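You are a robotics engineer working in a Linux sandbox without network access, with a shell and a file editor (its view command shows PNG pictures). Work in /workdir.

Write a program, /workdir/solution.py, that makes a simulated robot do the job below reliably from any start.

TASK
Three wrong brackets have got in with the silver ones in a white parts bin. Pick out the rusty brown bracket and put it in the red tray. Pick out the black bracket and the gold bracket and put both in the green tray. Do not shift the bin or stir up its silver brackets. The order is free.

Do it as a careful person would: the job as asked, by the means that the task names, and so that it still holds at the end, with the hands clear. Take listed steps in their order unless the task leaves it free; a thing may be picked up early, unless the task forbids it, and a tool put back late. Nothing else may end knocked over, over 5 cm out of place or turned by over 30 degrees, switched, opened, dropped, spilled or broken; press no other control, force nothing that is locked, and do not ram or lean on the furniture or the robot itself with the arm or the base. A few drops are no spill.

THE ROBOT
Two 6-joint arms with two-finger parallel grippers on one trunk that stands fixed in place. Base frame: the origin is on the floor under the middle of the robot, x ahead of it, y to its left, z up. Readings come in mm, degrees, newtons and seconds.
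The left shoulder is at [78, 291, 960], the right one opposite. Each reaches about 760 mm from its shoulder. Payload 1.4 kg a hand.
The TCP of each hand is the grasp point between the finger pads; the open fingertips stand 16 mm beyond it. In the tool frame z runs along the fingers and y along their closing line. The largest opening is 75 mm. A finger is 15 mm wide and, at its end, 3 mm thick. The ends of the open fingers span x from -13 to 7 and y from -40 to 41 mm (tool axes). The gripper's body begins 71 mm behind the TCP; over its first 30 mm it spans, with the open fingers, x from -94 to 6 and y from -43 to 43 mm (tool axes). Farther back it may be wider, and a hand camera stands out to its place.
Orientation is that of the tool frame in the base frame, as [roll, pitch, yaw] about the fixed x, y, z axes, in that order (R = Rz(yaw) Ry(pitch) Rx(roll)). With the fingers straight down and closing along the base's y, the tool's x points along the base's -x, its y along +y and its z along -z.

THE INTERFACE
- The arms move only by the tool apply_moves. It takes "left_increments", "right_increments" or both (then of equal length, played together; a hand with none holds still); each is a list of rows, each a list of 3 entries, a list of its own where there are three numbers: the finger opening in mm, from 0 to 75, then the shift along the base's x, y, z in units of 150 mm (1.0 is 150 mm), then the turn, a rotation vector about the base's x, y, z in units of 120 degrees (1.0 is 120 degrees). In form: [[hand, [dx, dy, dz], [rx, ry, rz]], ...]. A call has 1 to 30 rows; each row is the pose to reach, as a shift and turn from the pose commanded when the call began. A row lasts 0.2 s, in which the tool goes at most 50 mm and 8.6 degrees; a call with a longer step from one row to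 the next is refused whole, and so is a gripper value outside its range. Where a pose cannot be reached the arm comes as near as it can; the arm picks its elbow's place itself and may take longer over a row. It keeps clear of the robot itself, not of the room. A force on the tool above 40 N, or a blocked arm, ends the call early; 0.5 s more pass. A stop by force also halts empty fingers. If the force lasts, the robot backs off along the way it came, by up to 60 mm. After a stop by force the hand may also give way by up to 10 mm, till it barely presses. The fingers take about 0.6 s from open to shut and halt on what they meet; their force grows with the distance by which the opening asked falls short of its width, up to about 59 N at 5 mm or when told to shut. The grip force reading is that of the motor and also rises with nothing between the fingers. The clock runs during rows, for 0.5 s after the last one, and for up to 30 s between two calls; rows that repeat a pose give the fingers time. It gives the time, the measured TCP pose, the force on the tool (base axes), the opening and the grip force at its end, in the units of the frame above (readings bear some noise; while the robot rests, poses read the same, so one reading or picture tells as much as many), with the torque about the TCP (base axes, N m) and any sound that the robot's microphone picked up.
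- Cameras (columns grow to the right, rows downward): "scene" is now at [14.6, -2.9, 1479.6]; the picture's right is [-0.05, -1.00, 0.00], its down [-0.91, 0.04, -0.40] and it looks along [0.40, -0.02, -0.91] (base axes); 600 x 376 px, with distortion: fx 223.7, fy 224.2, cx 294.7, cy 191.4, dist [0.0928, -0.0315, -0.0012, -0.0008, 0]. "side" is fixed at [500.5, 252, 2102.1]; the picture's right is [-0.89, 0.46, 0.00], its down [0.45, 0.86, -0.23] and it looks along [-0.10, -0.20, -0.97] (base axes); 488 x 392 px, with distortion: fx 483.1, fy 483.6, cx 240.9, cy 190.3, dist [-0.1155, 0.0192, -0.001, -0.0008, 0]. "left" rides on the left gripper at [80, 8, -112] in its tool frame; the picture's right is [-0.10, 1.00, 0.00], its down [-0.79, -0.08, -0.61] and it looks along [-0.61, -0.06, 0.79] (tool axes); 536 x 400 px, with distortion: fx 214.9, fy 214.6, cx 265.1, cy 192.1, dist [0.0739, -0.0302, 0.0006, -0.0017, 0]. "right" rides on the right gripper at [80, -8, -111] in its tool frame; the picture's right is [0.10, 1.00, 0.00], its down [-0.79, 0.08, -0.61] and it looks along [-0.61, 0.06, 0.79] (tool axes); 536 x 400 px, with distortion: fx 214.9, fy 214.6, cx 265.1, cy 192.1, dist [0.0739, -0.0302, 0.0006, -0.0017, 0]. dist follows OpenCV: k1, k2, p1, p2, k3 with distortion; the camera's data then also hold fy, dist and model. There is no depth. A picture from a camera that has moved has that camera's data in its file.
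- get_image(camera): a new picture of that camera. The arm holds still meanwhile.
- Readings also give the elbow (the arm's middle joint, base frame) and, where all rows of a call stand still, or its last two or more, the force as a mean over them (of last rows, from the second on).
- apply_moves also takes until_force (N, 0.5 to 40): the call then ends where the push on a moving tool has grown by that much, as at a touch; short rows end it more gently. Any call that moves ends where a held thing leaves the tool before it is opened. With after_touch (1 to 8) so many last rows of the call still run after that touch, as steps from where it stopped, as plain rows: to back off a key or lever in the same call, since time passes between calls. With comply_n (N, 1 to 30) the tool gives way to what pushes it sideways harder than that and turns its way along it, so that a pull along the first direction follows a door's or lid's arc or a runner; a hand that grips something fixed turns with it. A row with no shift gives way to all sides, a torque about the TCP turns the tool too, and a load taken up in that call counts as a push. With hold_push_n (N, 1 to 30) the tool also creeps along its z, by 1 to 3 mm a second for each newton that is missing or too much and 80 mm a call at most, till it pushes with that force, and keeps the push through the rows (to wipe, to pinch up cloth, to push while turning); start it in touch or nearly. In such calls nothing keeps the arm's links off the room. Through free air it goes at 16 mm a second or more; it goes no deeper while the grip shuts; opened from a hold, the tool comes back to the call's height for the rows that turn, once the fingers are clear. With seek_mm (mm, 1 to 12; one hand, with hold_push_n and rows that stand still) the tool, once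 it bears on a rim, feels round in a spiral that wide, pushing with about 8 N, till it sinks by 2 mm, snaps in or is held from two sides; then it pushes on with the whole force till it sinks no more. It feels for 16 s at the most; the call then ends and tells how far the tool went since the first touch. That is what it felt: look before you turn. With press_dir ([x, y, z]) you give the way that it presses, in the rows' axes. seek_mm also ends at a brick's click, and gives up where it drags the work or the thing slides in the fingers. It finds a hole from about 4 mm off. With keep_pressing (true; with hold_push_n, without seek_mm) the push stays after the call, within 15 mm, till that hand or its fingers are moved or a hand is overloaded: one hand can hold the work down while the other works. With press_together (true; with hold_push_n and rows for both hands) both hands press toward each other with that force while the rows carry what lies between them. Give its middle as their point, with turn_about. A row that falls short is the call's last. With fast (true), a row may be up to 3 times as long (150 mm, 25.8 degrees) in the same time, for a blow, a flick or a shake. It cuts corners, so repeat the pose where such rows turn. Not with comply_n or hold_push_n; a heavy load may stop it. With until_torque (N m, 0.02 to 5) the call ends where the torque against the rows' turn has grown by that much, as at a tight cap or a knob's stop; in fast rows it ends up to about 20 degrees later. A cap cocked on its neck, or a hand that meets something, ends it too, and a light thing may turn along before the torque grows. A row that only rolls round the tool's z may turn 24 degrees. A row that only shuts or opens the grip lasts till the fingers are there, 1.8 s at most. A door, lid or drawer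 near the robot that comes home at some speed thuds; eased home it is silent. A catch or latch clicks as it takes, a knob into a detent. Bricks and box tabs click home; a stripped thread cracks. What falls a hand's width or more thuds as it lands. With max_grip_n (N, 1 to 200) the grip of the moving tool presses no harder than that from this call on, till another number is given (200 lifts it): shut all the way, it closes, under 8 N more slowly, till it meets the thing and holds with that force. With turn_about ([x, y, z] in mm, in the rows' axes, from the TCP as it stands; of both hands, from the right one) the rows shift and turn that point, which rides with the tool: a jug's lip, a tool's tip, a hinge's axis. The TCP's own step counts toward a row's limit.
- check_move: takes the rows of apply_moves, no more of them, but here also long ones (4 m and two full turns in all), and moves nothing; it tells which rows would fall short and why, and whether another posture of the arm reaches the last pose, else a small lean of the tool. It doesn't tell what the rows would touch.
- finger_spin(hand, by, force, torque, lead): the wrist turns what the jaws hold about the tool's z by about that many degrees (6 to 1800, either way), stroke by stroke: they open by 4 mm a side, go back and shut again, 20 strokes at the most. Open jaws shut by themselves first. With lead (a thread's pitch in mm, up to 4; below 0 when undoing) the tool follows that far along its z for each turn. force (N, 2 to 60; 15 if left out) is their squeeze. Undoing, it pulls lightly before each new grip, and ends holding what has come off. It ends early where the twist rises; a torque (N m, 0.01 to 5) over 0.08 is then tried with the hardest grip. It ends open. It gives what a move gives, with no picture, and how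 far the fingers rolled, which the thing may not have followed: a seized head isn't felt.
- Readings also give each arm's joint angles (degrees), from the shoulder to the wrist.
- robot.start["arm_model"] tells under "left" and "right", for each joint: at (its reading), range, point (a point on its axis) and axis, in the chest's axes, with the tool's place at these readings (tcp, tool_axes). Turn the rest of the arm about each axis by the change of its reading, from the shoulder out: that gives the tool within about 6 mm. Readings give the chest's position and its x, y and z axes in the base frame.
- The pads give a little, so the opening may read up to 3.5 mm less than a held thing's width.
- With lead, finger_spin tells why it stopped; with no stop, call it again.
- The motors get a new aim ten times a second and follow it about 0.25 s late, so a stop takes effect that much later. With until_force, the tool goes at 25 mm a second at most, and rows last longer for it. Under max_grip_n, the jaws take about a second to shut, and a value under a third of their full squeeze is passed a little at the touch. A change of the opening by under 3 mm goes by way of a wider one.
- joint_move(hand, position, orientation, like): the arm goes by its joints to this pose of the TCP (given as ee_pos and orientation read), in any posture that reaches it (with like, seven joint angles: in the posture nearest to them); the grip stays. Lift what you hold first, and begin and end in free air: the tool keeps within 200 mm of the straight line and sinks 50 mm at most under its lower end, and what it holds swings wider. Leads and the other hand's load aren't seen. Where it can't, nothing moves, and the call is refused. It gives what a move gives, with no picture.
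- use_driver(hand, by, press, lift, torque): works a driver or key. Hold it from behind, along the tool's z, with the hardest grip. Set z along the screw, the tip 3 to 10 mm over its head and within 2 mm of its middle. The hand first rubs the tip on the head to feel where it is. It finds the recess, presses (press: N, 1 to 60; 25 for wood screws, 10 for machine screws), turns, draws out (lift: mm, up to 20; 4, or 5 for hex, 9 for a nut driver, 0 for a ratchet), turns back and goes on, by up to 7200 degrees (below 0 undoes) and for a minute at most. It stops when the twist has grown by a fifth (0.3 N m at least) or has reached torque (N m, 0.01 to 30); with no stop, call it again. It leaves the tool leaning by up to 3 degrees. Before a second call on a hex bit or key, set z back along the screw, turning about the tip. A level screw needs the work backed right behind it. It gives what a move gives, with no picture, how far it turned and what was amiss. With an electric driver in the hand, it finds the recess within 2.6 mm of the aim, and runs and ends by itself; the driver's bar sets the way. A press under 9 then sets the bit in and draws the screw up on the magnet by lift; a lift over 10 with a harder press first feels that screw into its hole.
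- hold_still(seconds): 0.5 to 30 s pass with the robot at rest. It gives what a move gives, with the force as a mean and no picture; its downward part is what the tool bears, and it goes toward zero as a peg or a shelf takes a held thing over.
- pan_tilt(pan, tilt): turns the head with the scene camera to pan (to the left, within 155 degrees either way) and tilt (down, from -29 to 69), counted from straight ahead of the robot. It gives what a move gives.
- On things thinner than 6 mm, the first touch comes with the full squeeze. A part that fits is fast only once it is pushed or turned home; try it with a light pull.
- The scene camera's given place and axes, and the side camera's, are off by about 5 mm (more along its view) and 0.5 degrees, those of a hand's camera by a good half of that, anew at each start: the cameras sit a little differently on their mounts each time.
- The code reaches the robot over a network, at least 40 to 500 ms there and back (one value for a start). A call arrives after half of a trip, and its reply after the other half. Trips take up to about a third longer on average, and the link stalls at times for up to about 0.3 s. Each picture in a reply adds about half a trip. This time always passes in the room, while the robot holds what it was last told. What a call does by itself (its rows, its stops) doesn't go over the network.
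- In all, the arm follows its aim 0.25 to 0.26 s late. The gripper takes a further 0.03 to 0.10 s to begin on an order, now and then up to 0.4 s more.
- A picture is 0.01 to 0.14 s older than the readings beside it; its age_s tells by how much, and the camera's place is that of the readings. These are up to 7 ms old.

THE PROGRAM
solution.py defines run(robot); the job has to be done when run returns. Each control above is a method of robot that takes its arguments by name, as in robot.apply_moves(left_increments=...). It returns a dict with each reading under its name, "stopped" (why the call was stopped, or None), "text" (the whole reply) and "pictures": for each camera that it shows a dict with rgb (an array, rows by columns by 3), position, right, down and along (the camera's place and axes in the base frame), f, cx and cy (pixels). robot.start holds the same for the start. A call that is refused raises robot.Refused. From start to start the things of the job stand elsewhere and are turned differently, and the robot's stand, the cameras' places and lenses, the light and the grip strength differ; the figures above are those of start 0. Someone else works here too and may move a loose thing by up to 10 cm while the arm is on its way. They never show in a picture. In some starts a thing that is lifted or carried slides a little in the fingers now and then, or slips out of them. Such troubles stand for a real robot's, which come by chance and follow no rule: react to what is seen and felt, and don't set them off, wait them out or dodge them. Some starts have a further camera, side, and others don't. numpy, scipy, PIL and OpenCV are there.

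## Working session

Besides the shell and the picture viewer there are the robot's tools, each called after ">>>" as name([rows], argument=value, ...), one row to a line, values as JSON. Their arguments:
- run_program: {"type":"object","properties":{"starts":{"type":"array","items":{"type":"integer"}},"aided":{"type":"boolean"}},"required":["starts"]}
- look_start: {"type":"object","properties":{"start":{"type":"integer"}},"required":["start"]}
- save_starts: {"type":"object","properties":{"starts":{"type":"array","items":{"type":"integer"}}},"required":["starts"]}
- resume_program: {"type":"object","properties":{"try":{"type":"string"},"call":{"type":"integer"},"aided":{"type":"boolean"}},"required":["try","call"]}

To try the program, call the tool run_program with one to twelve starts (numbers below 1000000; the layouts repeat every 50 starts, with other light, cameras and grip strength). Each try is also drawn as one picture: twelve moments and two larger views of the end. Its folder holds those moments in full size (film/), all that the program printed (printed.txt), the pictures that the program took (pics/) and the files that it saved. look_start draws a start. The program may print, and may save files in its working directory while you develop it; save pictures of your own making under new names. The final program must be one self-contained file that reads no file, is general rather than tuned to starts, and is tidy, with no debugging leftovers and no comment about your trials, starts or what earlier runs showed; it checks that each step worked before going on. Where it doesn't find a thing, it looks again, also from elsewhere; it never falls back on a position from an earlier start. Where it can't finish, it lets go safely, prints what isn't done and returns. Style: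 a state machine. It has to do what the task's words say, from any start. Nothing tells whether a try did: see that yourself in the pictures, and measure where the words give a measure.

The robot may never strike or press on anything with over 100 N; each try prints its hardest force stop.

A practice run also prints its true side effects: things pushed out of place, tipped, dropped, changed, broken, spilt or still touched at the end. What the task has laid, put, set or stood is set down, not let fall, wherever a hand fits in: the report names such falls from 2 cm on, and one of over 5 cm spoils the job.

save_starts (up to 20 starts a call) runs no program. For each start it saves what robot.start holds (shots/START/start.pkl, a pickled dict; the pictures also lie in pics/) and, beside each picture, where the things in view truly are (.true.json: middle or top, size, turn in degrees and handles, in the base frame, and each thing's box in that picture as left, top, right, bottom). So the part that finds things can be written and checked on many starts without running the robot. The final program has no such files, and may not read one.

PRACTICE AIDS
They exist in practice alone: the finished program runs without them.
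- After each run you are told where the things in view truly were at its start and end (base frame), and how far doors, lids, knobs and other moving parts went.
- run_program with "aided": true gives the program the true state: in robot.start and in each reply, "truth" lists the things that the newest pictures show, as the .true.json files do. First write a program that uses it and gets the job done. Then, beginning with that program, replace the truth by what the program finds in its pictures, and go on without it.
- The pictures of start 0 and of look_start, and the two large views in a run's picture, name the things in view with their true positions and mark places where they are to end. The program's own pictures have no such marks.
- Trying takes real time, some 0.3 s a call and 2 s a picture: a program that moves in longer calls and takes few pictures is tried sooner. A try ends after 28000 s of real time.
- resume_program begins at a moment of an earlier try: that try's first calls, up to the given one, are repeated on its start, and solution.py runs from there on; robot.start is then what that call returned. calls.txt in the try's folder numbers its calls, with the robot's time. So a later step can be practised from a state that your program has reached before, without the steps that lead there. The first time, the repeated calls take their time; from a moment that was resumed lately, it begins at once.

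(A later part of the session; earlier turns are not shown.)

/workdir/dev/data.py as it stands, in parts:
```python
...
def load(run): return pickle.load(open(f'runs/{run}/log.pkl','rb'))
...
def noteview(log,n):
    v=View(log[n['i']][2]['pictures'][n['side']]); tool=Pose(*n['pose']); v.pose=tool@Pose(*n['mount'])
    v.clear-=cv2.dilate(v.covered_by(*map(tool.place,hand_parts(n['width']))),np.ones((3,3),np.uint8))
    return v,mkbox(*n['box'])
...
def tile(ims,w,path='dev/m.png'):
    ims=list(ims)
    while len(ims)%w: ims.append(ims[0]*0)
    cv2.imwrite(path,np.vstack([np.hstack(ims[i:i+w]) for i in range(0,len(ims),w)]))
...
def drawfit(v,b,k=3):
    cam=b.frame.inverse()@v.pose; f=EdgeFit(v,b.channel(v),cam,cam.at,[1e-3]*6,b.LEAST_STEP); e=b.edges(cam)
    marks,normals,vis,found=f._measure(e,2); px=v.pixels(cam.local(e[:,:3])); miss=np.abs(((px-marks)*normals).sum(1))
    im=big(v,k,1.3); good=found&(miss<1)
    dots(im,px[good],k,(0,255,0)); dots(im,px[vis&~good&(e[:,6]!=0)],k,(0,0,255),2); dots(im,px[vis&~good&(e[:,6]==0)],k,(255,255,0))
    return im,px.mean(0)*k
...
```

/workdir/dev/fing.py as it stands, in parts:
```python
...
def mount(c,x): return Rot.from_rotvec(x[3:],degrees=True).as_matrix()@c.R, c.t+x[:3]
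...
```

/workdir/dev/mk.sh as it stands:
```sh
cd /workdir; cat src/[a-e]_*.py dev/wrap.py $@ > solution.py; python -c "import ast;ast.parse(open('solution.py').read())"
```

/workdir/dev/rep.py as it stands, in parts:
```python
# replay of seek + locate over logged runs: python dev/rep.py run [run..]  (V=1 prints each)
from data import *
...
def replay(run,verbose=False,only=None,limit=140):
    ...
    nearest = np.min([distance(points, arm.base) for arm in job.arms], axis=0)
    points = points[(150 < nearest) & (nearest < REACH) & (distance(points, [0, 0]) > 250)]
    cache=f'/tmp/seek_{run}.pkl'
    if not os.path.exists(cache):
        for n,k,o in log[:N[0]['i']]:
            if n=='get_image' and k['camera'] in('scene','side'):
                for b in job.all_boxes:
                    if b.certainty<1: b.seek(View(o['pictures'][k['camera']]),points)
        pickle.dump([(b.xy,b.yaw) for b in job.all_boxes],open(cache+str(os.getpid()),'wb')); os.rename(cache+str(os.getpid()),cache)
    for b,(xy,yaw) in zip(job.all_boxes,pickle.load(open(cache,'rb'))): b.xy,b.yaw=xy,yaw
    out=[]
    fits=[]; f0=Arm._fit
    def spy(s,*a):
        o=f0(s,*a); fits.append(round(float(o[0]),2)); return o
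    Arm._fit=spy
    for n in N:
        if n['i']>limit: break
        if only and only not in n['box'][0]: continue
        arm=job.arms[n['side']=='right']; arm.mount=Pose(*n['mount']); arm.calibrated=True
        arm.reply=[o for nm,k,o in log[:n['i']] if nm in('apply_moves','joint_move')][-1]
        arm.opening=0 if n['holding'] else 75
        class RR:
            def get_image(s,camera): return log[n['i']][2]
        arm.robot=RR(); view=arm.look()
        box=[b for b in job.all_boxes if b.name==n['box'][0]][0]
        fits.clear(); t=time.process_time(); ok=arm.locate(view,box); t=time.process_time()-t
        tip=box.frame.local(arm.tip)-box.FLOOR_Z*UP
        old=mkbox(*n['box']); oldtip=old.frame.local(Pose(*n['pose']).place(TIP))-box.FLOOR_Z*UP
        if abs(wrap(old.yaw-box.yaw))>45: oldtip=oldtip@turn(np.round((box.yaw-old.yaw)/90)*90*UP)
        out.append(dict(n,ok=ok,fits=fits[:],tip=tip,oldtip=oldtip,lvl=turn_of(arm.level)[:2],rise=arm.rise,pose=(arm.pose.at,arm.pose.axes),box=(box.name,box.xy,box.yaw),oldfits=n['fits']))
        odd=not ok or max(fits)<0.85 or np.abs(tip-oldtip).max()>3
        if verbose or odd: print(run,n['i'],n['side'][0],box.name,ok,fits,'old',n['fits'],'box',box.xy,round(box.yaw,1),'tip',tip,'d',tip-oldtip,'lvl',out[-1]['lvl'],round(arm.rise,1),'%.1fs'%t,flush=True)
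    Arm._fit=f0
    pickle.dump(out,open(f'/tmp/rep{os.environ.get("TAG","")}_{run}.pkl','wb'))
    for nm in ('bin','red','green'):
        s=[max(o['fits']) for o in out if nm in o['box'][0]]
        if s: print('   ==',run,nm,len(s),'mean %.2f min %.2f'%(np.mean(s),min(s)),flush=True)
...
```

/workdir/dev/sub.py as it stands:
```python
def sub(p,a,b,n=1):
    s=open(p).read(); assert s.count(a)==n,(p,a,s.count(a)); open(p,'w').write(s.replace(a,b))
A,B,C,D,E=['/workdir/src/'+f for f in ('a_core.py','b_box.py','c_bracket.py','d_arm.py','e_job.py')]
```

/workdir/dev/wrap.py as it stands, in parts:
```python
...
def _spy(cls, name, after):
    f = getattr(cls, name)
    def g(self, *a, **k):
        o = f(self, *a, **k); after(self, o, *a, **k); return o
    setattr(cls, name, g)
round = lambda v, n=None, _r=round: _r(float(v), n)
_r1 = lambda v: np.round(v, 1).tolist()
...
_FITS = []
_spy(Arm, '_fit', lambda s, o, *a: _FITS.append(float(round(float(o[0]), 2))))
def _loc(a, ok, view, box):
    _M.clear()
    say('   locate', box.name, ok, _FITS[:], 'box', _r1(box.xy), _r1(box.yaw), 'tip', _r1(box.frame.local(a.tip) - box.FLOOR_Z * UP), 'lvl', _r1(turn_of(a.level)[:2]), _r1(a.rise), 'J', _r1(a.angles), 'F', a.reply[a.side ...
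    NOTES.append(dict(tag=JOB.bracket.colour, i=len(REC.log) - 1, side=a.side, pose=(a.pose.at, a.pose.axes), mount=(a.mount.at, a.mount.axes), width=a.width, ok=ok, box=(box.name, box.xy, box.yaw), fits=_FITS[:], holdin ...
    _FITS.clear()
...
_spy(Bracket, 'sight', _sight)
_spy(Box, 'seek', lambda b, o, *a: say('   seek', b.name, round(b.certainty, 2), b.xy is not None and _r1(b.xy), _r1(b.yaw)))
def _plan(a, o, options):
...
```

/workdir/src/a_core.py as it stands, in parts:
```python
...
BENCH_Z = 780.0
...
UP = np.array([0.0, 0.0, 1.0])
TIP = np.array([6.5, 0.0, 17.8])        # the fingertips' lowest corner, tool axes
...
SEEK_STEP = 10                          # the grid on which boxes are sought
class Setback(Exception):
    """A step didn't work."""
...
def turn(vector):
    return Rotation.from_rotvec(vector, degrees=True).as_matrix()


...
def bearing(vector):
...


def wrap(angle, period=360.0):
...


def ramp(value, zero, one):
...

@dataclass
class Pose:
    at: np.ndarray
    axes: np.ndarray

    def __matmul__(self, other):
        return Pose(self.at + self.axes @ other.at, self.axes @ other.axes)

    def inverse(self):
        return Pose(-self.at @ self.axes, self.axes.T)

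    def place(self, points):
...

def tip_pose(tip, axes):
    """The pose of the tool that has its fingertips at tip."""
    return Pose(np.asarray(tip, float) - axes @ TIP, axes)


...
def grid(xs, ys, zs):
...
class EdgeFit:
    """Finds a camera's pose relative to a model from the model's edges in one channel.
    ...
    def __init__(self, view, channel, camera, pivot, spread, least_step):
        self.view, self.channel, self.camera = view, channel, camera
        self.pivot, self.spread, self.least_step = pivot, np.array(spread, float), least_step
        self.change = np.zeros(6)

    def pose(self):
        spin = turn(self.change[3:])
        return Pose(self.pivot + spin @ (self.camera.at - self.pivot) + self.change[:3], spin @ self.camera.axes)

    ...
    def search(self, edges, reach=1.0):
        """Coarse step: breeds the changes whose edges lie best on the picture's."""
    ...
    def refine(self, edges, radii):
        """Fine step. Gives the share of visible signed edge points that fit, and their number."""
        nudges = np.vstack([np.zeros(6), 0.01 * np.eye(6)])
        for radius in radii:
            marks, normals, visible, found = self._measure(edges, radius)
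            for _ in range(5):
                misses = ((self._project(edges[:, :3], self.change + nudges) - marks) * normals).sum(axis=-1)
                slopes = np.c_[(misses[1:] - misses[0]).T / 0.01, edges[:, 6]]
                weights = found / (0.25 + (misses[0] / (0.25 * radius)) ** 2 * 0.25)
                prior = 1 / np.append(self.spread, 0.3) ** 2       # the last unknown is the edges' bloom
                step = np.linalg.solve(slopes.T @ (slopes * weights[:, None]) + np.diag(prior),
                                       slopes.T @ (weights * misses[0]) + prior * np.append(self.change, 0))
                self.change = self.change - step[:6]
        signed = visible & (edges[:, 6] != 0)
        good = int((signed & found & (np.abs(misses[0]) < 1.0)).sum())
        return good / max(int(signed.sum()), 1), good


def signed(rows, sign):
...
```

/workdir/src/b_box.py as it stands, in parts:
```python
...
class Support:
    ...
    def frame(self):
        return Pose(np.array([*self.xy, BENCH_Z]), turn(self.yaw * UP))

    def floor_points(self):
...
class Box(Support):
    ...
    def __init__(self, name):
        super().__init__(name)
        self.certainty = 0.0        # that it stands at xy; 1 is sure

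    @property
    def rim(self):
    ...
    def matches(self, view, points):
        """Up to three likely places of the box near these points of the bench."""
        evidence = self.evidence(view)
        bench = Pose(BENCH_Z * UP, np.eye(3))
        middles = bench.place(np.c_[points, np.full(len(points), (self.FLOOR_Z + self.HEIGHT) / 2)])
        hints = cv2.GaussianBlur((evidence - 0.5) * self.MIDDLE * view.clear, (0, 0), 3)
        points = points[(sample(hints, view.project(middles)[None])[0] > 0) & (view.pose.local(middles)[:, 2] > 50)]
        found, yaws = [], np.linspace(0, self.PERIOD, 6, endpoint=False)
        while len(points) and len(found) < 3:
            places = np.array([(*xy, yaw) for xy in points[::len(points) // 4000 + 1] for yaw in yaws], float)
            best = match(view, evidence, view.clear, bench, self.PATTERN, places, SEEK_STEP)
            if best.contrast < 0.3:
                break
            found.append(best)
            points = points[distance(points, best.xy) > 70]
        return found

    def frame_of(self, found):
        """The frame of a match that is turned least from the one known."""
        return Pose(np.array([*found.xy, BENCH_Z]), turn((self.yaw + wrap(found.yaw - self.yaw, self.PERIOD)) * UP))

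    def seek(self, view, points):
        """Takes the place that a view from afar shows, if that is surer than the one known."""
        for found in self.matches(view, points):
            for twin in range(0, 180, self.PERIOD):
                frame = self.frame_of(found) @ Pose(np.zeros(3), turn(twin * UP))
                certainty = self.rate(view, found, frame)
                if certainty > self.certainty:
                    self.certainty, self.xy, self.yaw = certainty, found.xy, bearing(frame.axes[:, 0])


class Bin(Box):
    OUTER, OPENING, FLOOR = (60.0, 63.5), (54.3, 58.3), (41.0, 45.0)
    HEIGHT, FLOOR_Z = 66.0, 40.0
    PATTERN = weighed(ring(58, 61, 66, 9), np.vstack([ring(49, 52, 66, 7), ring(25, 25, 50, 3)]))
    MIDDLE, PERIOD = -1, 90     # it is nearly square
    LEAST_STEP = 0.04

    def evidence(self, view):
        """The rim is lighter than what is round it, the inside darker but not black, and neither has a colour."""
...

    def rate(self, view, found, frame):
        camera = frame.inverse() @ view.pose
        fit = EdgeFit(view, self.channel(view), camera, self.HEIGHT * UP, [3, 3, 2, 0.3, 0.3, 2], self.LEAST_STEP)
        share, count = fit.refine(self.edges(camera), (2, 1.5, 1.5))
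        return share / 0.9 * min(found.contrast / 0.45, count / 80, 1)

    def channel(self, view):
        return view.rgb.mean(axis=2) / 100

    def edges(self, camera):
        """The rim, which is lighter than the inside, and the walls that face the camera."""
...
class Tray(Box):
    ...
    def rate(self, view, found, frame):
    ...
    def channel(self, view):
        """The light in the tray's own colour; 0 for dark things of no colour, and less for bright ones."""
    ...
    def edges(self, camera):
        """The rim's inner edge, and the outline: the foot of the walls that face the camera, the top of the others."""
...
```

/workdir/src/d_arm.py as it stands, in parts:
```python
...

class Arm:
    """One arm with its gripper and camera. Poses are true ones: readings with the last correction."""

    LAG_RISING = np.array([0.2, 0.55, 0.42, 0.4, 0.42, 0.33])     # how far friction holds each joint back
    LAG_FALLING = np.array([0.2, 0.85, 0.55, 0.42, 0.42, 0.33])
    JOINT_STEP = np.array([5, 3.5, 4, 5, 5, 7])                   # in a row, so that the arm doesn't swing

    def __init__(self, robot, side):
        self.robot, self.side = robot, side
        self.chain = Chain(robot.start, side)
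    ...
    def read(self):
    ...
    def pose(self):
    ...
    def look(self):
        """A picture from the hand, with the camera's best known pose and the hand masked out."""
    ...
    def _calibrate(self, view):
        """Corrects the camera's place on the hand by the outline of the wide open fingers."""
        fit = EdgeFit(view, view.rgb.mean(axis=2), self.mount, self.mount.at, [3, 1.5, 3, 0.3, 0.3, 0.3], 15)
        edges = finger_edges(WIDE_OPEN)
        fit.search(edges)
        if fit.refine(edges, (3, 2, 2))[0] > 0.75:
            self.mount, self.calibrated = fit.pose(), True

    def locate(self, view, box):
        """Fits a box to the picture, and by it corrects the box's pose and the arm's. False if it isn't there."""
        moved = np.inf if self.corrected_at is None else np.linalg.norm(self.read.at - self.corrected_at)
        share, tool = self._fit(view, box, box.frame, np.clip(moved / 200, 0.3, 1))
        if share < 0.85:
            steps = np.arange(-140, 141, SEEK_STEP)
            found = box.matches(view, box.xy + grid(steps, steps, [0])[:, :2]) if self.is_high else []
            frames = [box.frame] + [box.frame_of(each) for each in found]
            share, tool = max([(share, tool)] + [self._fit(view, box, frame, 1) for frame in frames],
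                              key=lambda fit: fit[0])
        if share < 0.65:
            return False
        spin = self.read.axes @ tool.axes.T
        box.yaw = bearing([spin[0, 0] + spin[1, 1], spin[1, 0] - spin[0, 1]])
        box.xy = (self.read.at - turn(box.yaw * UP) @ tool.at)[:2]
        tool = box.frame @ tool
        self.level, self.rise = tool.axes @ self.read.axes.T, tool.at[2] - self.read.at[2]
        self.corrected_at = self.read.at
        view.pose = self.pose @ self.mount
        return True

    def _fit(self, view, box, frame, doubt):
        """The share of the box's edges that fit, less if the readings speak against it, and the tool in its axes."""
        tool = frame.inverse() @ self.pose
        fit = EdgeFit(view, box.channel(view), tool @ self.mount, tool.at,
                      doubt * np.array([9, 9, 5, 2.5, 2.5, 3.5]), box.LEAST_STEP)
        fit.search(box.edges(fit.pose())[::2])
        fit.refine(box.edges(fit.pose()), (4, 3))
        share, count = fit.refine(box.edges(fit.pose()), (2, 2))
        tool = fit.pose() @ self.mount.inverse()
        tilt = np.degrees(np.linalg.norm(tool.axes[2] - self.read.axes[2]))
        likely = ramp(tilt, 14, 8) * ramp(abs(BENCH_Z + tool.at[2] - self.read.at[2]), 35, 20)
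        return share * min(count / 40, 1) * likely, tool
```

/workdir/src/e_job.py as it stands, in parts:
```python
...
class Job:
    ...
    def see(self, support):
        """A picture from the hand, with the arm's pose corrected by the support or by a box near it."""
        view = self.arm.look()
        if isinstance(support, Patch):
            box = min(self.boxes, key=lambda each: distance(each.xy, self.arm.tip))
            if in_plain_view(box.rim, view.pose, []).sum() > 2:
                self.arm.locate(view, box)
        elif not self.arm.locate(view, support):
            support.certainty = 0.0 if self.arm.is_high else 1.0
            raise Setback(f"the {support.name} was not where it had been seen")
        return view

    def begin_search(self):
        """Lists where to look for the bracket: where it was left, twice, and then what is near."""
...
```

```bash
cd /workdir && export PYTHONPATH=$PYTHONPATH:dev; python - <<'EOF'
from sub import *
sub(A,'''        """Fine step. Gives the share of visible signed edge points that fit, and their number."""
''','''        """Fine step, by the edges found within each of these radii in turn."""
''')
sub(A,'''        signed = visible & (edges[:, 6] != 0)
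        good = int((signed & found & (np.abs(misses[0]) < 1.0)).sum())
        return good / max(int(signed.sum()), 1), good
''','''        counted = visible & (edges[:, 6] != 0)
        self.count = (counted & found & (np.abs(misses[0]) < 1.0)).sum()
        self.share = self.count / max(counted.sum(), 1)
        errors = np.where(found, np.minimum(np.abs(misses[0] - step[6] * edges[:, 6]), 1.5), 1.5)
        self.scatter = errors[visible].mean() if visible.any() else 1.5
''')
sub(A,'''        self.change = np.zeros(6)

''','''        self.change = np.zeros(6)
        self.count = self.share = 0     # of the visible points of signed edges, those that fit
        self.scatter = np.inf           # the mean error of all visible points, in pixels

''')
s=open(B).read()
a=s.index("    def frame_of(self, found):"); b=s.index("class Bin(Box):")
s=s[:a]+'''    def seek(self, view, points):
        """Takes the place that a view from afar shows, if that is surer than the one known."""
        for found in self.matches(view, points):
            certainty, yaw, margin = self.rate(view, found)
            if certainty > self.certainty:
                self.certainty, self.margin, self.xy = certainty, margin, found.xy
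                self.yaw += wrap(yaw - self.yaw, 180)


'''+s[b:]
a=s.index("    def rate(self, view, found, frame):\n        camera"); b=s.index("    def channel(self, view):\n        return view.rgb.mean")
s=s[:a]+'''    def rate(self, view, found):
        """How sure a match is, the yaw at which its edges fit best, and by what margin."""
        ratings = []
        for yaw in (found.yaw, found.yaw + 90):
            camera = on_bench(found.xy, yaw).inverse() @ view.pose
            fit = EdgeFit(view, self.channel(view), camera, self.HEIGHT * UP, [3, 3, 2, 0.3, 0.3, 2], self.LEAST_STEP)
            fit.refine(self.edges(camera), (2, 1.5, 1.5))
            ratings.append((fit.scatter, fit.share / 0.9 * min(found.contrast / 0.45, fit.count / 80, 1), yaw))
        (scatter, certainty, yaw), worse = sorted(ratings)
        return certainty, yaw, worse[0] - scatter

'''+s[b:]
open(B,'w').write(s)
sub(B,'''    def rate(self, view, found, frame):
        return found.contrast / 0.5
''','''    def rate(self, view, found):
        return found.contrast / 0.5, found.yaw, np.inf
''')
sub(B,'''        self.certainty = 0.0        # that it stands at xy; 1 is sure
''','''        self.certainty = 0.0        # that it stands at xy; 1 is sure
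        self.margin = 0.0           # by how much it has fitted the pictures better than with a quarter turn more
''')
sub(B,"        return Pose(np.array([*self.xy, BENCH_Z]), turn(self.yaw * UP))\n","        return on_bench(self.xy, self.yaw)\n")
sub(B,"        bench = Pose(BENCH_Z * UP, np.eye(3))\n","        bench = on_bench([0, 0], 0)\n")
sub(A,'''def tip_pose(tip, axes):''','''def on_bench(xy, yaw):
    return Pose(np.array([*xy, BENCH_Z]), turn(yaw * UP))


def tip_pose(tip, axes):''')
sub(D,'''        if fit.refine(edges, (3, 2, 2))[0] > 0.75:
''','''        fit.refine(edges, (3, 2, 2))
        if fit.share > 0.75:
''')
s=open(D).read()
a=s.index("    def locate(self, view, box):")
s=s[:a]+'''    def locate(self, view, box):
        """Fits a box to the picture, and by it corrects the box's pose and the arm's. False if it isn't there."""
        fix = self._best_fix(view, box, box.yaw)
        if box.margin < 0.3 and self.is_high:
            other = self._best_fix(view, box, box.yaw + 90)
            box.margin += (other.scatter - fix.scatter) * (max(fix.quality, other.quality) > 0.85)
            if box.margin < 0:
                fix, box.margin = other, -box.margin
        if fix.quality < 0.65:
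            return False
        spin = self.read.axes @ fix.tool.axes.T
        box.yaw = bearing([spin[0, 0] + spin[1, 1], spin[1, 0] - spin[0, 1]])
        box.xy = (self.read.at - turn(box.yaw * UP) @ fix.tool.at)[:2]
        tool = box.frame @ fix.tool
        self.level, self.rise = tool.axes @ self.read.axes.T, tool.at[2] - self.read.at[2]
        self.corrected_at = self.read.at
        view.pose = self.pose @ self.mount
        return True

    def _best_fix(self, view, box, yaw):
        """Tries the box where it was, then with more doubt and wherever else the picture suggests."""
        moved = np.inf if self.corrected_at is None else np.linalg.norm(self.read.at - self.corrected_at)
        fixes = [self._fix(view, box, on_bench(box.xy, yaw), np.clip(moved / 200, 0.3, 1))]
        if fixes[0].quality < 0.85:
            steps = np.arange(-140, 141, SEEK_STEP)
            found = box.matches(view, box.xy + grid(steps, steps, [0])[:, :2]) if self.is_high else []
            places = [(box.xy, yaw)] + [(each.xy, yaw + wrap(each.yaw - yaw, box.PERIOD)) for each in found]
            fixes += [self._fix(view, box, on_bench(*place), 1) for place in places]
        return max(fixes, key=lambda fix: fix.quality)

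    def _fix(self, view, box, frame, doubt):
        tool = frame.inverse() @ self.pose
        fit = EdgeFit(view, box.channel(view), tool @ self.mount, tool.at,
                      doubt * np.array([9, 9, 5, 2.5, 2.5, 3.5]), box.LEAST_STEP)
        fit.search(box.edges(fit.pose())[::2])
        fit.refine(box.edges(fit.pose()), (4, 3))
        fit.refine(box.edges(fit.pose()), (2, 2))
        tool = fit.pose() @ self.mount.inverse()
        tilt = np.degrees(np.linalg.norm(tool.axes[2] - self.read.axes[2]))
        likely = ramp(tilt, 14, 8) * ramp(abs(BENCH_Z + tool.at[2] - self.read.at[2]), 35, 20)
        return Fix(tool, fit.share * min(fit.count / 40, 1) * likely, fit.scatter)
'''
s=s.replace('''class Arm:
''','''@dataclass
class Fix:
    """A tool's pose in the axes of a box, from the box's edges in a picture."""
    tool: Pose
    quality: float          # the share of the edges that fit, less if the readings speak against it
    scatter: float


class Arm:
''')
open(D,'w').write(s)
sub(E,'''        view = self.arm.look()
        if isinstance(support, Patch):''','''        view, yaw = self.arm.look(), support.yaw
        if isinstance(support, Patch):''')
sub(E,'''            raise Setback(f"the {support.name} was not where it had been seen")
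''','''            raise Setback(f"the {support.name} was not where it had been seen")
        elif abs(wrap(support.yaw - yaw)) > 45:
            raise Setback(f"the {support.name} was turned otherwise than it had seemed")
''')
sub('dev/wrap.py',"_spy(Arm, '_fit', lambda s, o, *a: _FITS.append(float(round(float(o[0]), 2))))","_spy(Arm, '_fix', lambda s, o, *a: _FITS.append(float(round(float(o.quality), 2))))")
sub('dev/wrap.py',"_r1(box.yaw), 'tip'","_r1(box.yaw), 'm%.2f' % box.margin if box.margin < 9 else '', 'tip'")
sub('dev/wrap.py',"round(b.certainty, 2), b.xy","round(b.certainty, 2), 'm%.2f' % b.margin, b.xy")
s=open('dev/rep.py').read()
s=s.replace("f0=Arm._fit","f0=Arm._fix").replace("Arm._fit=","Arm._fix=").replace("float(o[0])","float(o.quality)")
s=s.replace("pickle.dump([(b.xy,b.yaw) for b","pickle.dump([(b.xy,b.yaw,b.margin) for b").replace("for b,(xy,yaw) in zip","for b,(xy,yaw,m) in zip").replace("b.xy,b.yaw=xy,yaw\n","b.xy,b.yaw,b.margin=xy,yaw,m\n    if os.environ.get('FLIP'): job.bin.yaw+=90; job.bin.margin=0.1\n")
s=s.replace("print(run,n['i'],n['side'][0],box.name,ok,fits,'old',n['fits']","print(run,n['i'],n['side'][0],box.name,ok,fits,'m%.2f'%box.margin,'old',[float(x) for x in n['fits']]")
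s=s.replace("if n['i']>limit: break","if n['i']>int(os.environ.get('LIMIT',limit)): break")
open('dev/rep.py','w').write(s)
EOF
rm -f /tmp/seek_*.pkl; V=1 ONLY=bin LIMIT=70 python dev/rep.py 016_start337 016_start328 | cut -c1-200
R=($(ls runs | grep -E '^01[56]')); (FLIP=1 V=1 ONLY=bin LIMIT=13 TAG=f python dev/rep.py ${R[@]:0:11} > /tmp/r1.txt & FLIP=1 V=1 ONLY=bin LIMIT=13 TAG=f python dev/rep.py ${R[@]:11} > /tmp/r2.txt; wait);  cat /tmp/r1.txt /tmp/r2.txt | grep -v == | sed -e 's/old.*box/box/' -e 's/tip.*//'
```

```text
016_start337 9 r bin True [0.97, 0.89] m0.16 old [0.88] box [396.5  29.6] 1.2 tip [-19.4 -23.6  67.6] d [ 5.3 -6.9  6.6] lvl [-1.2  2.5] -2.4 0.4s
016_start337 12 r bin True [1.0, 0.7, 0.78, 0.79] m0.46 old [0.96] box [397.3  28.6] 1.0 tip [-27.2  19.9  74.8] d [-0.7  0.9 10.9] lvl [-1.3  1.9] -2.6 1.0s
016_start337 14 r bin True [1.0] m0.46 old [0.96] box [396.8  29.3] 1.2 tip [-32.9  26.1  42.6] d [-1.5  2.3  8. ] lvl [-1.6  1.8] -3.1 0.2s
016_start337 16 r bin True [0.98] m0.46 old [0.85] box [396.9  29.5] 1.2 tip [-33.   26.8  21.6] d [-2.3  2.7  5.6] lvl [-1.6  1.8] -3.1 0.2s
016_start337 18 r bin True [0.99] m0.46 old [0.87] box [397.3  28.6] 1.1 tip [-33.4  27.9  21. ] d [-1.5  3.2  5. ] lvl [-1.7  1.8] -2.8 0.2s
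016_start337 20 r bin True [1.0] m0.46 old [0.9] box [396.7  29. ] 1.3 tip [-32.3  28.1  19.9] d [-1.1  3.3  4.3] lvl [-1.7  1.9] -3.2 0.2s
016_start337 22 r bin True [0.97] m0.46 old [0.89] box [397.   29.2] 1.4 tip [-33.6  26.5   2.2] d [-1.7  1.9  3. ] lvl [-1.9  1.8] -3.2 0.3s
016_start337 40 l bin True [0.95] m0.46 old [0.7, 0.7, 0.7, 0.23, 0.03] box [396.8  11.2] 0.6 tip [-17.9  39.2  65.7] d [ 3.3  4.4 -9. ] lvl [2.  1.7] -2.8 0.2s
016_start337 43 l bin True [0.99] m0.46 old [0.58, 0.81, 0.75, 0.04, 0.24] box [397.   10.7] 0.4 tip [-26.1 -18.3  56.1] d [ 6.9  5.9 -4.8] lvl [2.7 1.6] -4.7 0.2s
016_start337 49 r bin True [1.0] m0.46 old [0.8, 0.77, 0.76, 0.52, 0.18] box [396.4  28.7] 0.8 tip [ -7.8 -35.6  68.4] d [ 3.5 -4.3 -9.6] lvl [-1.2  2.6] -2.6 0.3s
016_start337 52 r bin True [1.0] m0.46 old [0.57, 0.85, 0.78] box [398.7  27.1] 0.7 tip [-25.5 -30.3  57.8] d [ 6.9  6.1 -4.8] lvl [-1.1  2.1] -3.3 0.3s
016_start337 58 l bin True [0.54, 1.0, 1.0, 0.31, 0.25] m0.46 old [0.61, 0.87, 0.89, 0.4, 0.84] box [397.2  11.2] 0.5 tip [-12.7  30.3  67.3] d [6.7 5.6 0.4] lvl [2.2 1.6] -3.4 1.5s
016_start337 61 l bin True [0.99] m0.46 old [0.78, 0.97, 0.78, 0.12, 0.28] box [397.1  11.3] 0.5 tip [-21.7   5.2  70.2] d [-0.3  1.3 11. ] lvl [2.4 1.7] -2.4 0.2s
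016_start337 63 l bin True [0.97] m0.46 old [0.95] box [397.3  10.7] 0.4 tip [-29.3   2.   40.2] d [-1.5  0.3  8.4] lvl [2.8 1.9] -4.2 0.2s
016_start337 65 l bin True [0.99] m0.46 old [0.99] box [396.8   9.9] 0.3 tip [-31.1   1.2  19.8] d [-2.3  0.5  7. ] lvl [2.8 1.8] -3.8 0.2s
016_start337 67 l bin True [0.94] m0.46 old [0.94] box [398.   11.4] 0.5 tip [-31.8  -1.1   6.9] d [-2.   0.7  6. ] lvl [2.8 1.8] -3.6 0.2s
   == 016_start337 bin 16 mean 0.98 min 0.94
016_start328 11 l bin True [0.98, 0.95] m0.27 old [1.0] box [305.1 330.7] 42.0 tip [-25.6  20.2  67.7] d [0.1 0.4 1.5] lvl [-2.2  1.2] 1.7 0.4s
016_start328 14 l bin True [1.0, 0.85, 0.8, 0.8, 0.05, 0.24] m0.48 old [1.0] box [302.5 331.3] 42.1 tip [-24.2  24.7  70.5] d [-0.3 -0.2  0.6] lvl [-1.9  0.3] 2.0 1.5s
016_start328 16 l bin True [0.99] m0.48 old [0.99] box [302.3 332.4] 42.3 tip [-27.6  26.5  31.5] d [-0.5 -0.   0.7] lvl [-1.8  0.3] 2.0 0.3s
016_start328 18 l bin True [0.94] m0.48 old [0.95] box [302.4 332.2] 42.4 tip [-26.6  26.7  13. ] d [-0.6  0.1  0.6] lvl [-2.   0.2] 1.7 0.3s
016_start328 20 l bin True [0.94] m0.48 old [0.99] box [302.3 331.4] 42.1 tip [-27.   28.4   0.6] d [-0.8  0.2  0.8] lvl [-1.7  0.2] 1.9 0.2s
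016_start328 36 l bin True [1.0] m0.48 old [1.0] box [303.7 332.8] 42.3 tip [-28.3  -7.1  72.5] d [-0.2 -0.1  0.4] lvl [-1.7  0.5] 1.9 0.2s
016_start328 39 l bin True [0.98] m0.48 old [0.98] box [306.8 329.7] 42.1 tip [-43.5  -0.1  67. ] d [0.1 0.  1. ] lvl [-1.9  1.4] 1.8 0.2s
016_start328 42 l bin True [1.0] m0.48 old [1.0] box [304.7 332.2] 42.0 tip [-26.  -29.8  68.6] d [-0.1 -0.2  0.2] lvl [-1.5  0.5] 2.0 0.2s
016_start328 44 l bin True [0.98] m0.48 old [0.98] box [304.4 333.1] 42.1 tip [-26.9 -27.7  31.5] d [-0.4 -0.1  0.4] lvl [-1.5  0.5] 1.9 0.2s
016_start328 46 l bin True [0.97] m0.48 old [0.97] box [304.2 333.4] 42.1 tip [-25.6 -26.8  12.9] d [-0.5 -0.1  0.4] lvl [-1.5  0.6] 1.4 0.3s
016_start328 48 l bin True [0.96] m0.48 old [1.0] box [304.3 332.5] 42.0 tip [-27.1 -26.4  -0.2] d [-0.6 -0.1  0.4] lvl [-1.4  0.6] 1.6 0.2s
016_start328 67 l bin True [1.0] m0.48 old [1.0] box [303.8 331.8] 42.0 tip [-24.4  -4.6  72. ] d [-0.1 -0.2  0.3] lvl [-1.5  0.4] 2.0 0.2s
016_start328 70 l bin True [1.0] m0.48 old [1.0] box [305.2 330.3] 41.6 tip [-33.6  -2.6  68.6] d [ 0.  -0.   0.1] lvl [-1.5 -0. ] 2.2 0.2s
   == 016_start328 bin 13 mean 0.98 min 0.94
015_start217 10 r bin True [0.7, 0.7, 0.85, 0.42, 1.0] m0.24 box [500.5 -33. ] 178.8 
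015_start217 13 r bin True [1.0, 1.0] m0.27 box [498.9 -33.3] 178.8 
015_start218 10 r bin True [0.85, 1.0] m0.13 box [499.3 -12.1] -174.9 
015_start218 13 r bin True [1.0, 0.85, 0.82, 0.81] m0.39 box [500.6  -9.9] -175.0 
015_start219 9 r bin True [0.9, 0.94] m0.06 box [451.4  23.7] 91.8 
015_start219 12 r bin True [0.9, 0.98] m0.21 box [446.5  29.7] -178.4 
015_start220 9 r bin True [0.78, 0.78, 0.79, 0.38, 0.57, 0.96] m0.20 box [449.3  21.8] -179.3 
015_start220 12 r bin True [0.99, 0.84, 0.86, 0.85] m0.44 box [451.2  21. ] -179.4 
015_start221 10 r bin True [0.85, 0.99] m0.30 box [449.8  25.1] -178.2 
015_start221 13 r bin True [1.0] m0.30 box [450.5  24.2] -178.2 
015_start222 10 r bin True [0.78, 0.78, 0.78, 1.0] m0.22 box [403.4   7.6] 178.9 
015_start222 13 r bin True [1.0, 0.71, 0.42, 0.69, 0.07] m0.61 box [402.4   6. ] 178.6 
015_start223 10 r bin True [0.58, 0.58, 0.62, 0.06, 0.88, 1.0] m0.01 box [444.5 -85.8] 89.7 
015_start223 13 r bin True [0.45, 0.4, 0.77, 0.46, 0.44, 1.0] m0.27 box [445.5  32.2] 179.1 
015_start225 9 r bin True [0.77, 0.77, 0.79, 0.19, 0.29, 0.98] m0.20 box [445.3  29.8] -179.7 
015_start225 12 r bin True [1.0, 0.75, 0.79, 0.78, 0.47] m0.49 box [446.5  29.8] -179.7 
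015_start226 9 l bin True [0.97, 1.0] m0.03 box [447.6  68.3] 87.8 
015_start226 12 l bin True [0.93, 0.99] m0.02 box [455.3  75.3] 87.9 
015_start229 9 r bin True [0.78, 0.78, 0.78, 0.22, 0.58, 0.98] m0.08 box [445.3  36.1] 178.4 
015_start229 12 r bin True [1.0, 0.66, 0.83, 0.83] m0.31 box [445.   36.5] 178.4 
015_start230 10 r bin True [0.82, 0.82, 0.91, 0.9, 0.99] m0.08 box [449.3  31.6] -179.4 
015_start230 13 r bin True [1.0, 0.77, 0.82, 0.82, 0.57] m0.37 box [449.3  32. ] -179.6 
015_start231 9 r bin True [0.73, 0.73, 0.74, 0.53, 0.69, 1.0] m0.09 box [447.7  24.1] -179.3 
015_start231 12 r bin True [1.0, 0.76, 0.76, 0.77] m0.38 box [448.9  23.2] -179.4 
016_start305 9 r bin True [0.93, 0.97] m0.16 box [551.1  22.1] -177.7 
016_start305 12 r bin True [0.99, 0.84, 0.98, 0.98, 0.59, 0.75] m0.33 box [551.7  20.9] -178.2 
016_start310 10 r bin True [0.93, 1.0] m0.18 box [549.4  23.3] -179.7 
016_start310 13 r bin True [0.99, 0.99] m0.39 box [550.7  22.4] -179.8 
016_start328 11 l bin True [0.95, 0.98] m0.05 box [305.1 330.7] -138.0 
016_start332 10 r bin True [0.84, 0.84, 0.86, 1.0] m0.29 box [451.8 -28.8] -178.6 
016_start332 13 r bin True [1.0, 0.88] m0.49 box [451.9 -26. ] -178.8 
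016_start333 10 r bin True [0.65, 0.65, 0.66, 0.54, 0.95] m0.34 box [398.4  28. ] -179.9 
016_start333 13 r bin True [0.98] m0.34 box [397.   28.9] -179.9 
016_start334 10 r bin True [0.65, 0.65, 0.66, 0.98] m0.39 box [498.2 -19.1] -177.9 
016_start334 13 r bin True [1.0] m0.39 box [498.8 -14.4] -177.6 
016_start335 10 r bin True [0.94, 0.99] m0.17 box [449.3  75.8] -179.2 
016_start335 13 r bin True [0.98, 0.89] m0.42 box [450.1  74.2] -179.5 
016_start336 10 r bin True [0.91, 1.0] m0.21 box [450.1  21.6] -177.5 
016_start336 13 r bin True [1.0, 0.79, 0.69, 0.65, 0.45, 0.61] m0.45 box [449.9  22.6] -177.4 
016_start337 9 r bin True [0.89, 0.97] m0.02 box [402.3  22.5] 91.2 
016_start337 12 r bin True [0.85, 0.77, 0.84, 0.14, 0.38, 1.0] m0.22 box [397.3  28.2] -178.9 
016_start338 9 r bin True [0.86, 1.0] m0.20 box [401.6 -30.2] 179.9 
016_start338 12 r bin True [0.99, 0.83, 0.74, 0.74, 0.05, 0.71] m0.32 box [400.2 -30.3] -180.0 
```

```bash
cd /workdir && export PYTHONPATH=$PYTHONPATH:dev; cat > dev/t39.py <<'EOF'
from data import *
ims=[]
for a in sys.argv[2:]:
    run,i=a.split(':'); log,N,S=load(run); N=pickle.load(open(f'/tmp/rep{sys.argv[1]}_{run}.pkl','rb')) if sys.argv[1]!='-' else N
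    n=[n for n in N if n['i']==int(i)][0]; v,b=noteview(log,n); im,c=drawfit(v,b,2); ims.append(cv2.resize(im,None,fx=0.88,fy=0.88,interpolation=cv2.INTER_AREA))
tile(ims,2,'dev/m2.png')
EOF
python dev/t39.py f 015_start223:10 015_start226:12
```

```text
(no output)
```

View /workdir/dev/m2.png

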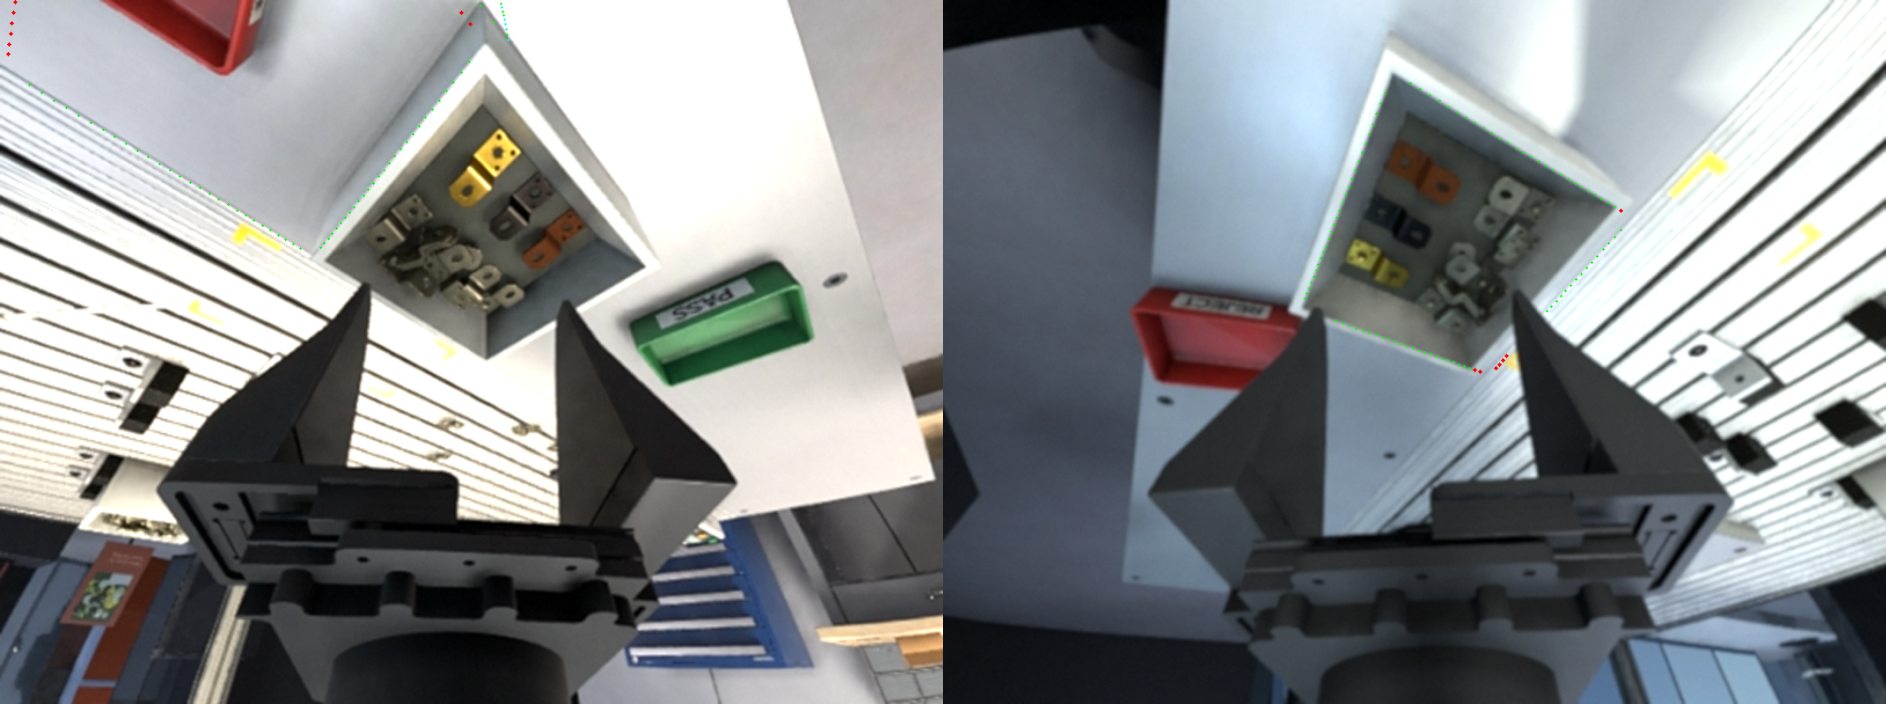

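```bash
cd /workdir && export PYTHONPATH=$PYTHONPATH:dev; cat > dev/t40.py <<'EOF'
from data import *
C={}
for run in sys.argv[1:]:
    log,N,S=load(run)
    for n in N:
        if not n['ok']: continue
        v,b=noteview(log,n); tool=b.frame.inverse()@Pose(*n['pose']); mount=Pose(*n['mount'])
        fit=EdgeFit(v,b.channel(v),tool@mount,tool.at,np.array([9, 9, 5, 2.5, 2.5, 3.5])*0.3,b.LEAST_STEP); fit.refine(b.edges(fit.pose()),(3,2,2))
        C.setdefault((b.name[-4:],bool(tool.place(TIP)[2]>93)),[]).append((int(fit.count),round(float(fit.share),2),run[9:],n['i']))
for k,c in C.items(): print(k,len(c),sorted(c)[:14])
EOF
python dev/t40.py $(ls runs | grep -E '^01[56]' | grep -v 337)
```

```text
('bin', True) 163 [(66, 1.0, '217', 13), (67, 1.0, '217', 46), (78, 1.0, '336', 73), (79, 1.0, '332', 13), (81, 1.0, '335', 42), (81, 1.0, '335', 70), (87, 1.0, '226', 40), (88, 1.0, '218', 42), (89, 0.98, '217', 79), (101, 1.0, '328', 70), (105, 0.96, '221', 36), (107, 0.95, '338', 66), (108, 0.94, '219', 35), (108, 0.98, '229', 9)]
('bin', False) 199 [(63, 0.73, '217', 57), (65, 0.78, '334', 54), (66, 0.78, '218', 51), (66, 0.79, '305', 57), (68, 0.8, '310', 55), (69, 0.9, '230', 19), (70, 0.83, '335', 22), (70, 0.88, '225', 18), (70, 0.89, '231', 18), (70, 0.89, '334', 28), (71, 0.91, '333', 22), (71, 0.92, '338', 50), (72, 0.73, '217', 55), (72, 0.84, '217', 88)]
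('tray', True) 135 [(93, 0.89, '305', 62), (104, 0.99, '218', 64), (105, 0.96, '305', 74), (105, 1.0, '218', 56), (107, 1.0, '217', 65), (107, 1.0, '217', 73), (114, 1.0, '310', 63), (114, 1.0, '310', 71), (121, 1.0, '334', 59), (124, 1.0, '328', 95), (125, 0.98, '217', 62), (125, 1.0, '219', 77), (125, 1.0, '310', 60), (126, 1.0, '219', 85)]
('tray', False) 129 [(89, 0.82, '328', 60), (91, 0.81, '218', 85), (98, 0.78, '333', 57), (99, 0.83, '231', 60), (100, 0.91, '221', 56), (101, 0.83, '230', 57), (101, 0.86, '217', 97), (105, 0.9, '223', 57), (108, 0.81, '223', 28), (109, 0.87, '231', 58), (109, 0.9, '310', 95), (111, 0.73, '218', 60), (112, 0.89, '333', 31), (112, 0.96, '219', 53)]
```

```bash
cd /workdir && ls && ls src dev runs | head -120 && wc -l src/*.py
```

```text
dev
pics
runs
shots
solution.py
src
src_old
src_v1
src_v2
start0
dev:
an1.py
an2.py
base.py
bset.py
calls.py
data.py
exp1.py
exp2.py
fing.pkl
fing.py
fit0.py
gather.py
gather_full.py
kin.py
lib.py
m.png
m2.png
m2.py
mk.sh
mont.py
rep.py
seq.py
stat.py
sub.py
summ.py
t1.py
t10.py
t11.py
t12.py
t13.py
t14.py
t15.py
t16.py
t16b.py
t17.py
t18.py
t19.py
t2.py
t20.py
t21.py
t22.py
t23.py
t24.py
t25.py
t26.py
t27.py
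t28.py
t3.py
t30.py
t31.py
t32.py
t33.py
t34.py
t35.py
t36.py
t37.py
t38.py
t39.py
t4.py
t40.py
t5.py
t6.py
t7.py
t8.py
t9.py
trayd.pkl
vis.py
wrap.py

runs:
004_start0
005_start0
005_start4
006_start11
006_start6
006_start9
007_start0
008_start1
008_start10
008_start15
008_start2
008_start27
008_start28
008_start3
008_start39
008_start5
008_start8
009_start10
010_start10
011_start10
012_start0
012_start10
012_start28
013_start51
013_start52
013_start55
013_start65
013_start74
013_start89
014_start100
014_start103
014_start104
014_start106
014_start107
014_start109
014_start112
014_start113
014_start114
014_start116
014_start124
014_start139
015_start217
015_start218
015_start219
015_start220
015_start221
015_start222
015_start223
015_start225
  315 src/a_core.py
  194 src/b_box.py
   95 src/c_bracket.py
  314 src/d_arm.py
  397 src/e_job.py
 1315 total
```

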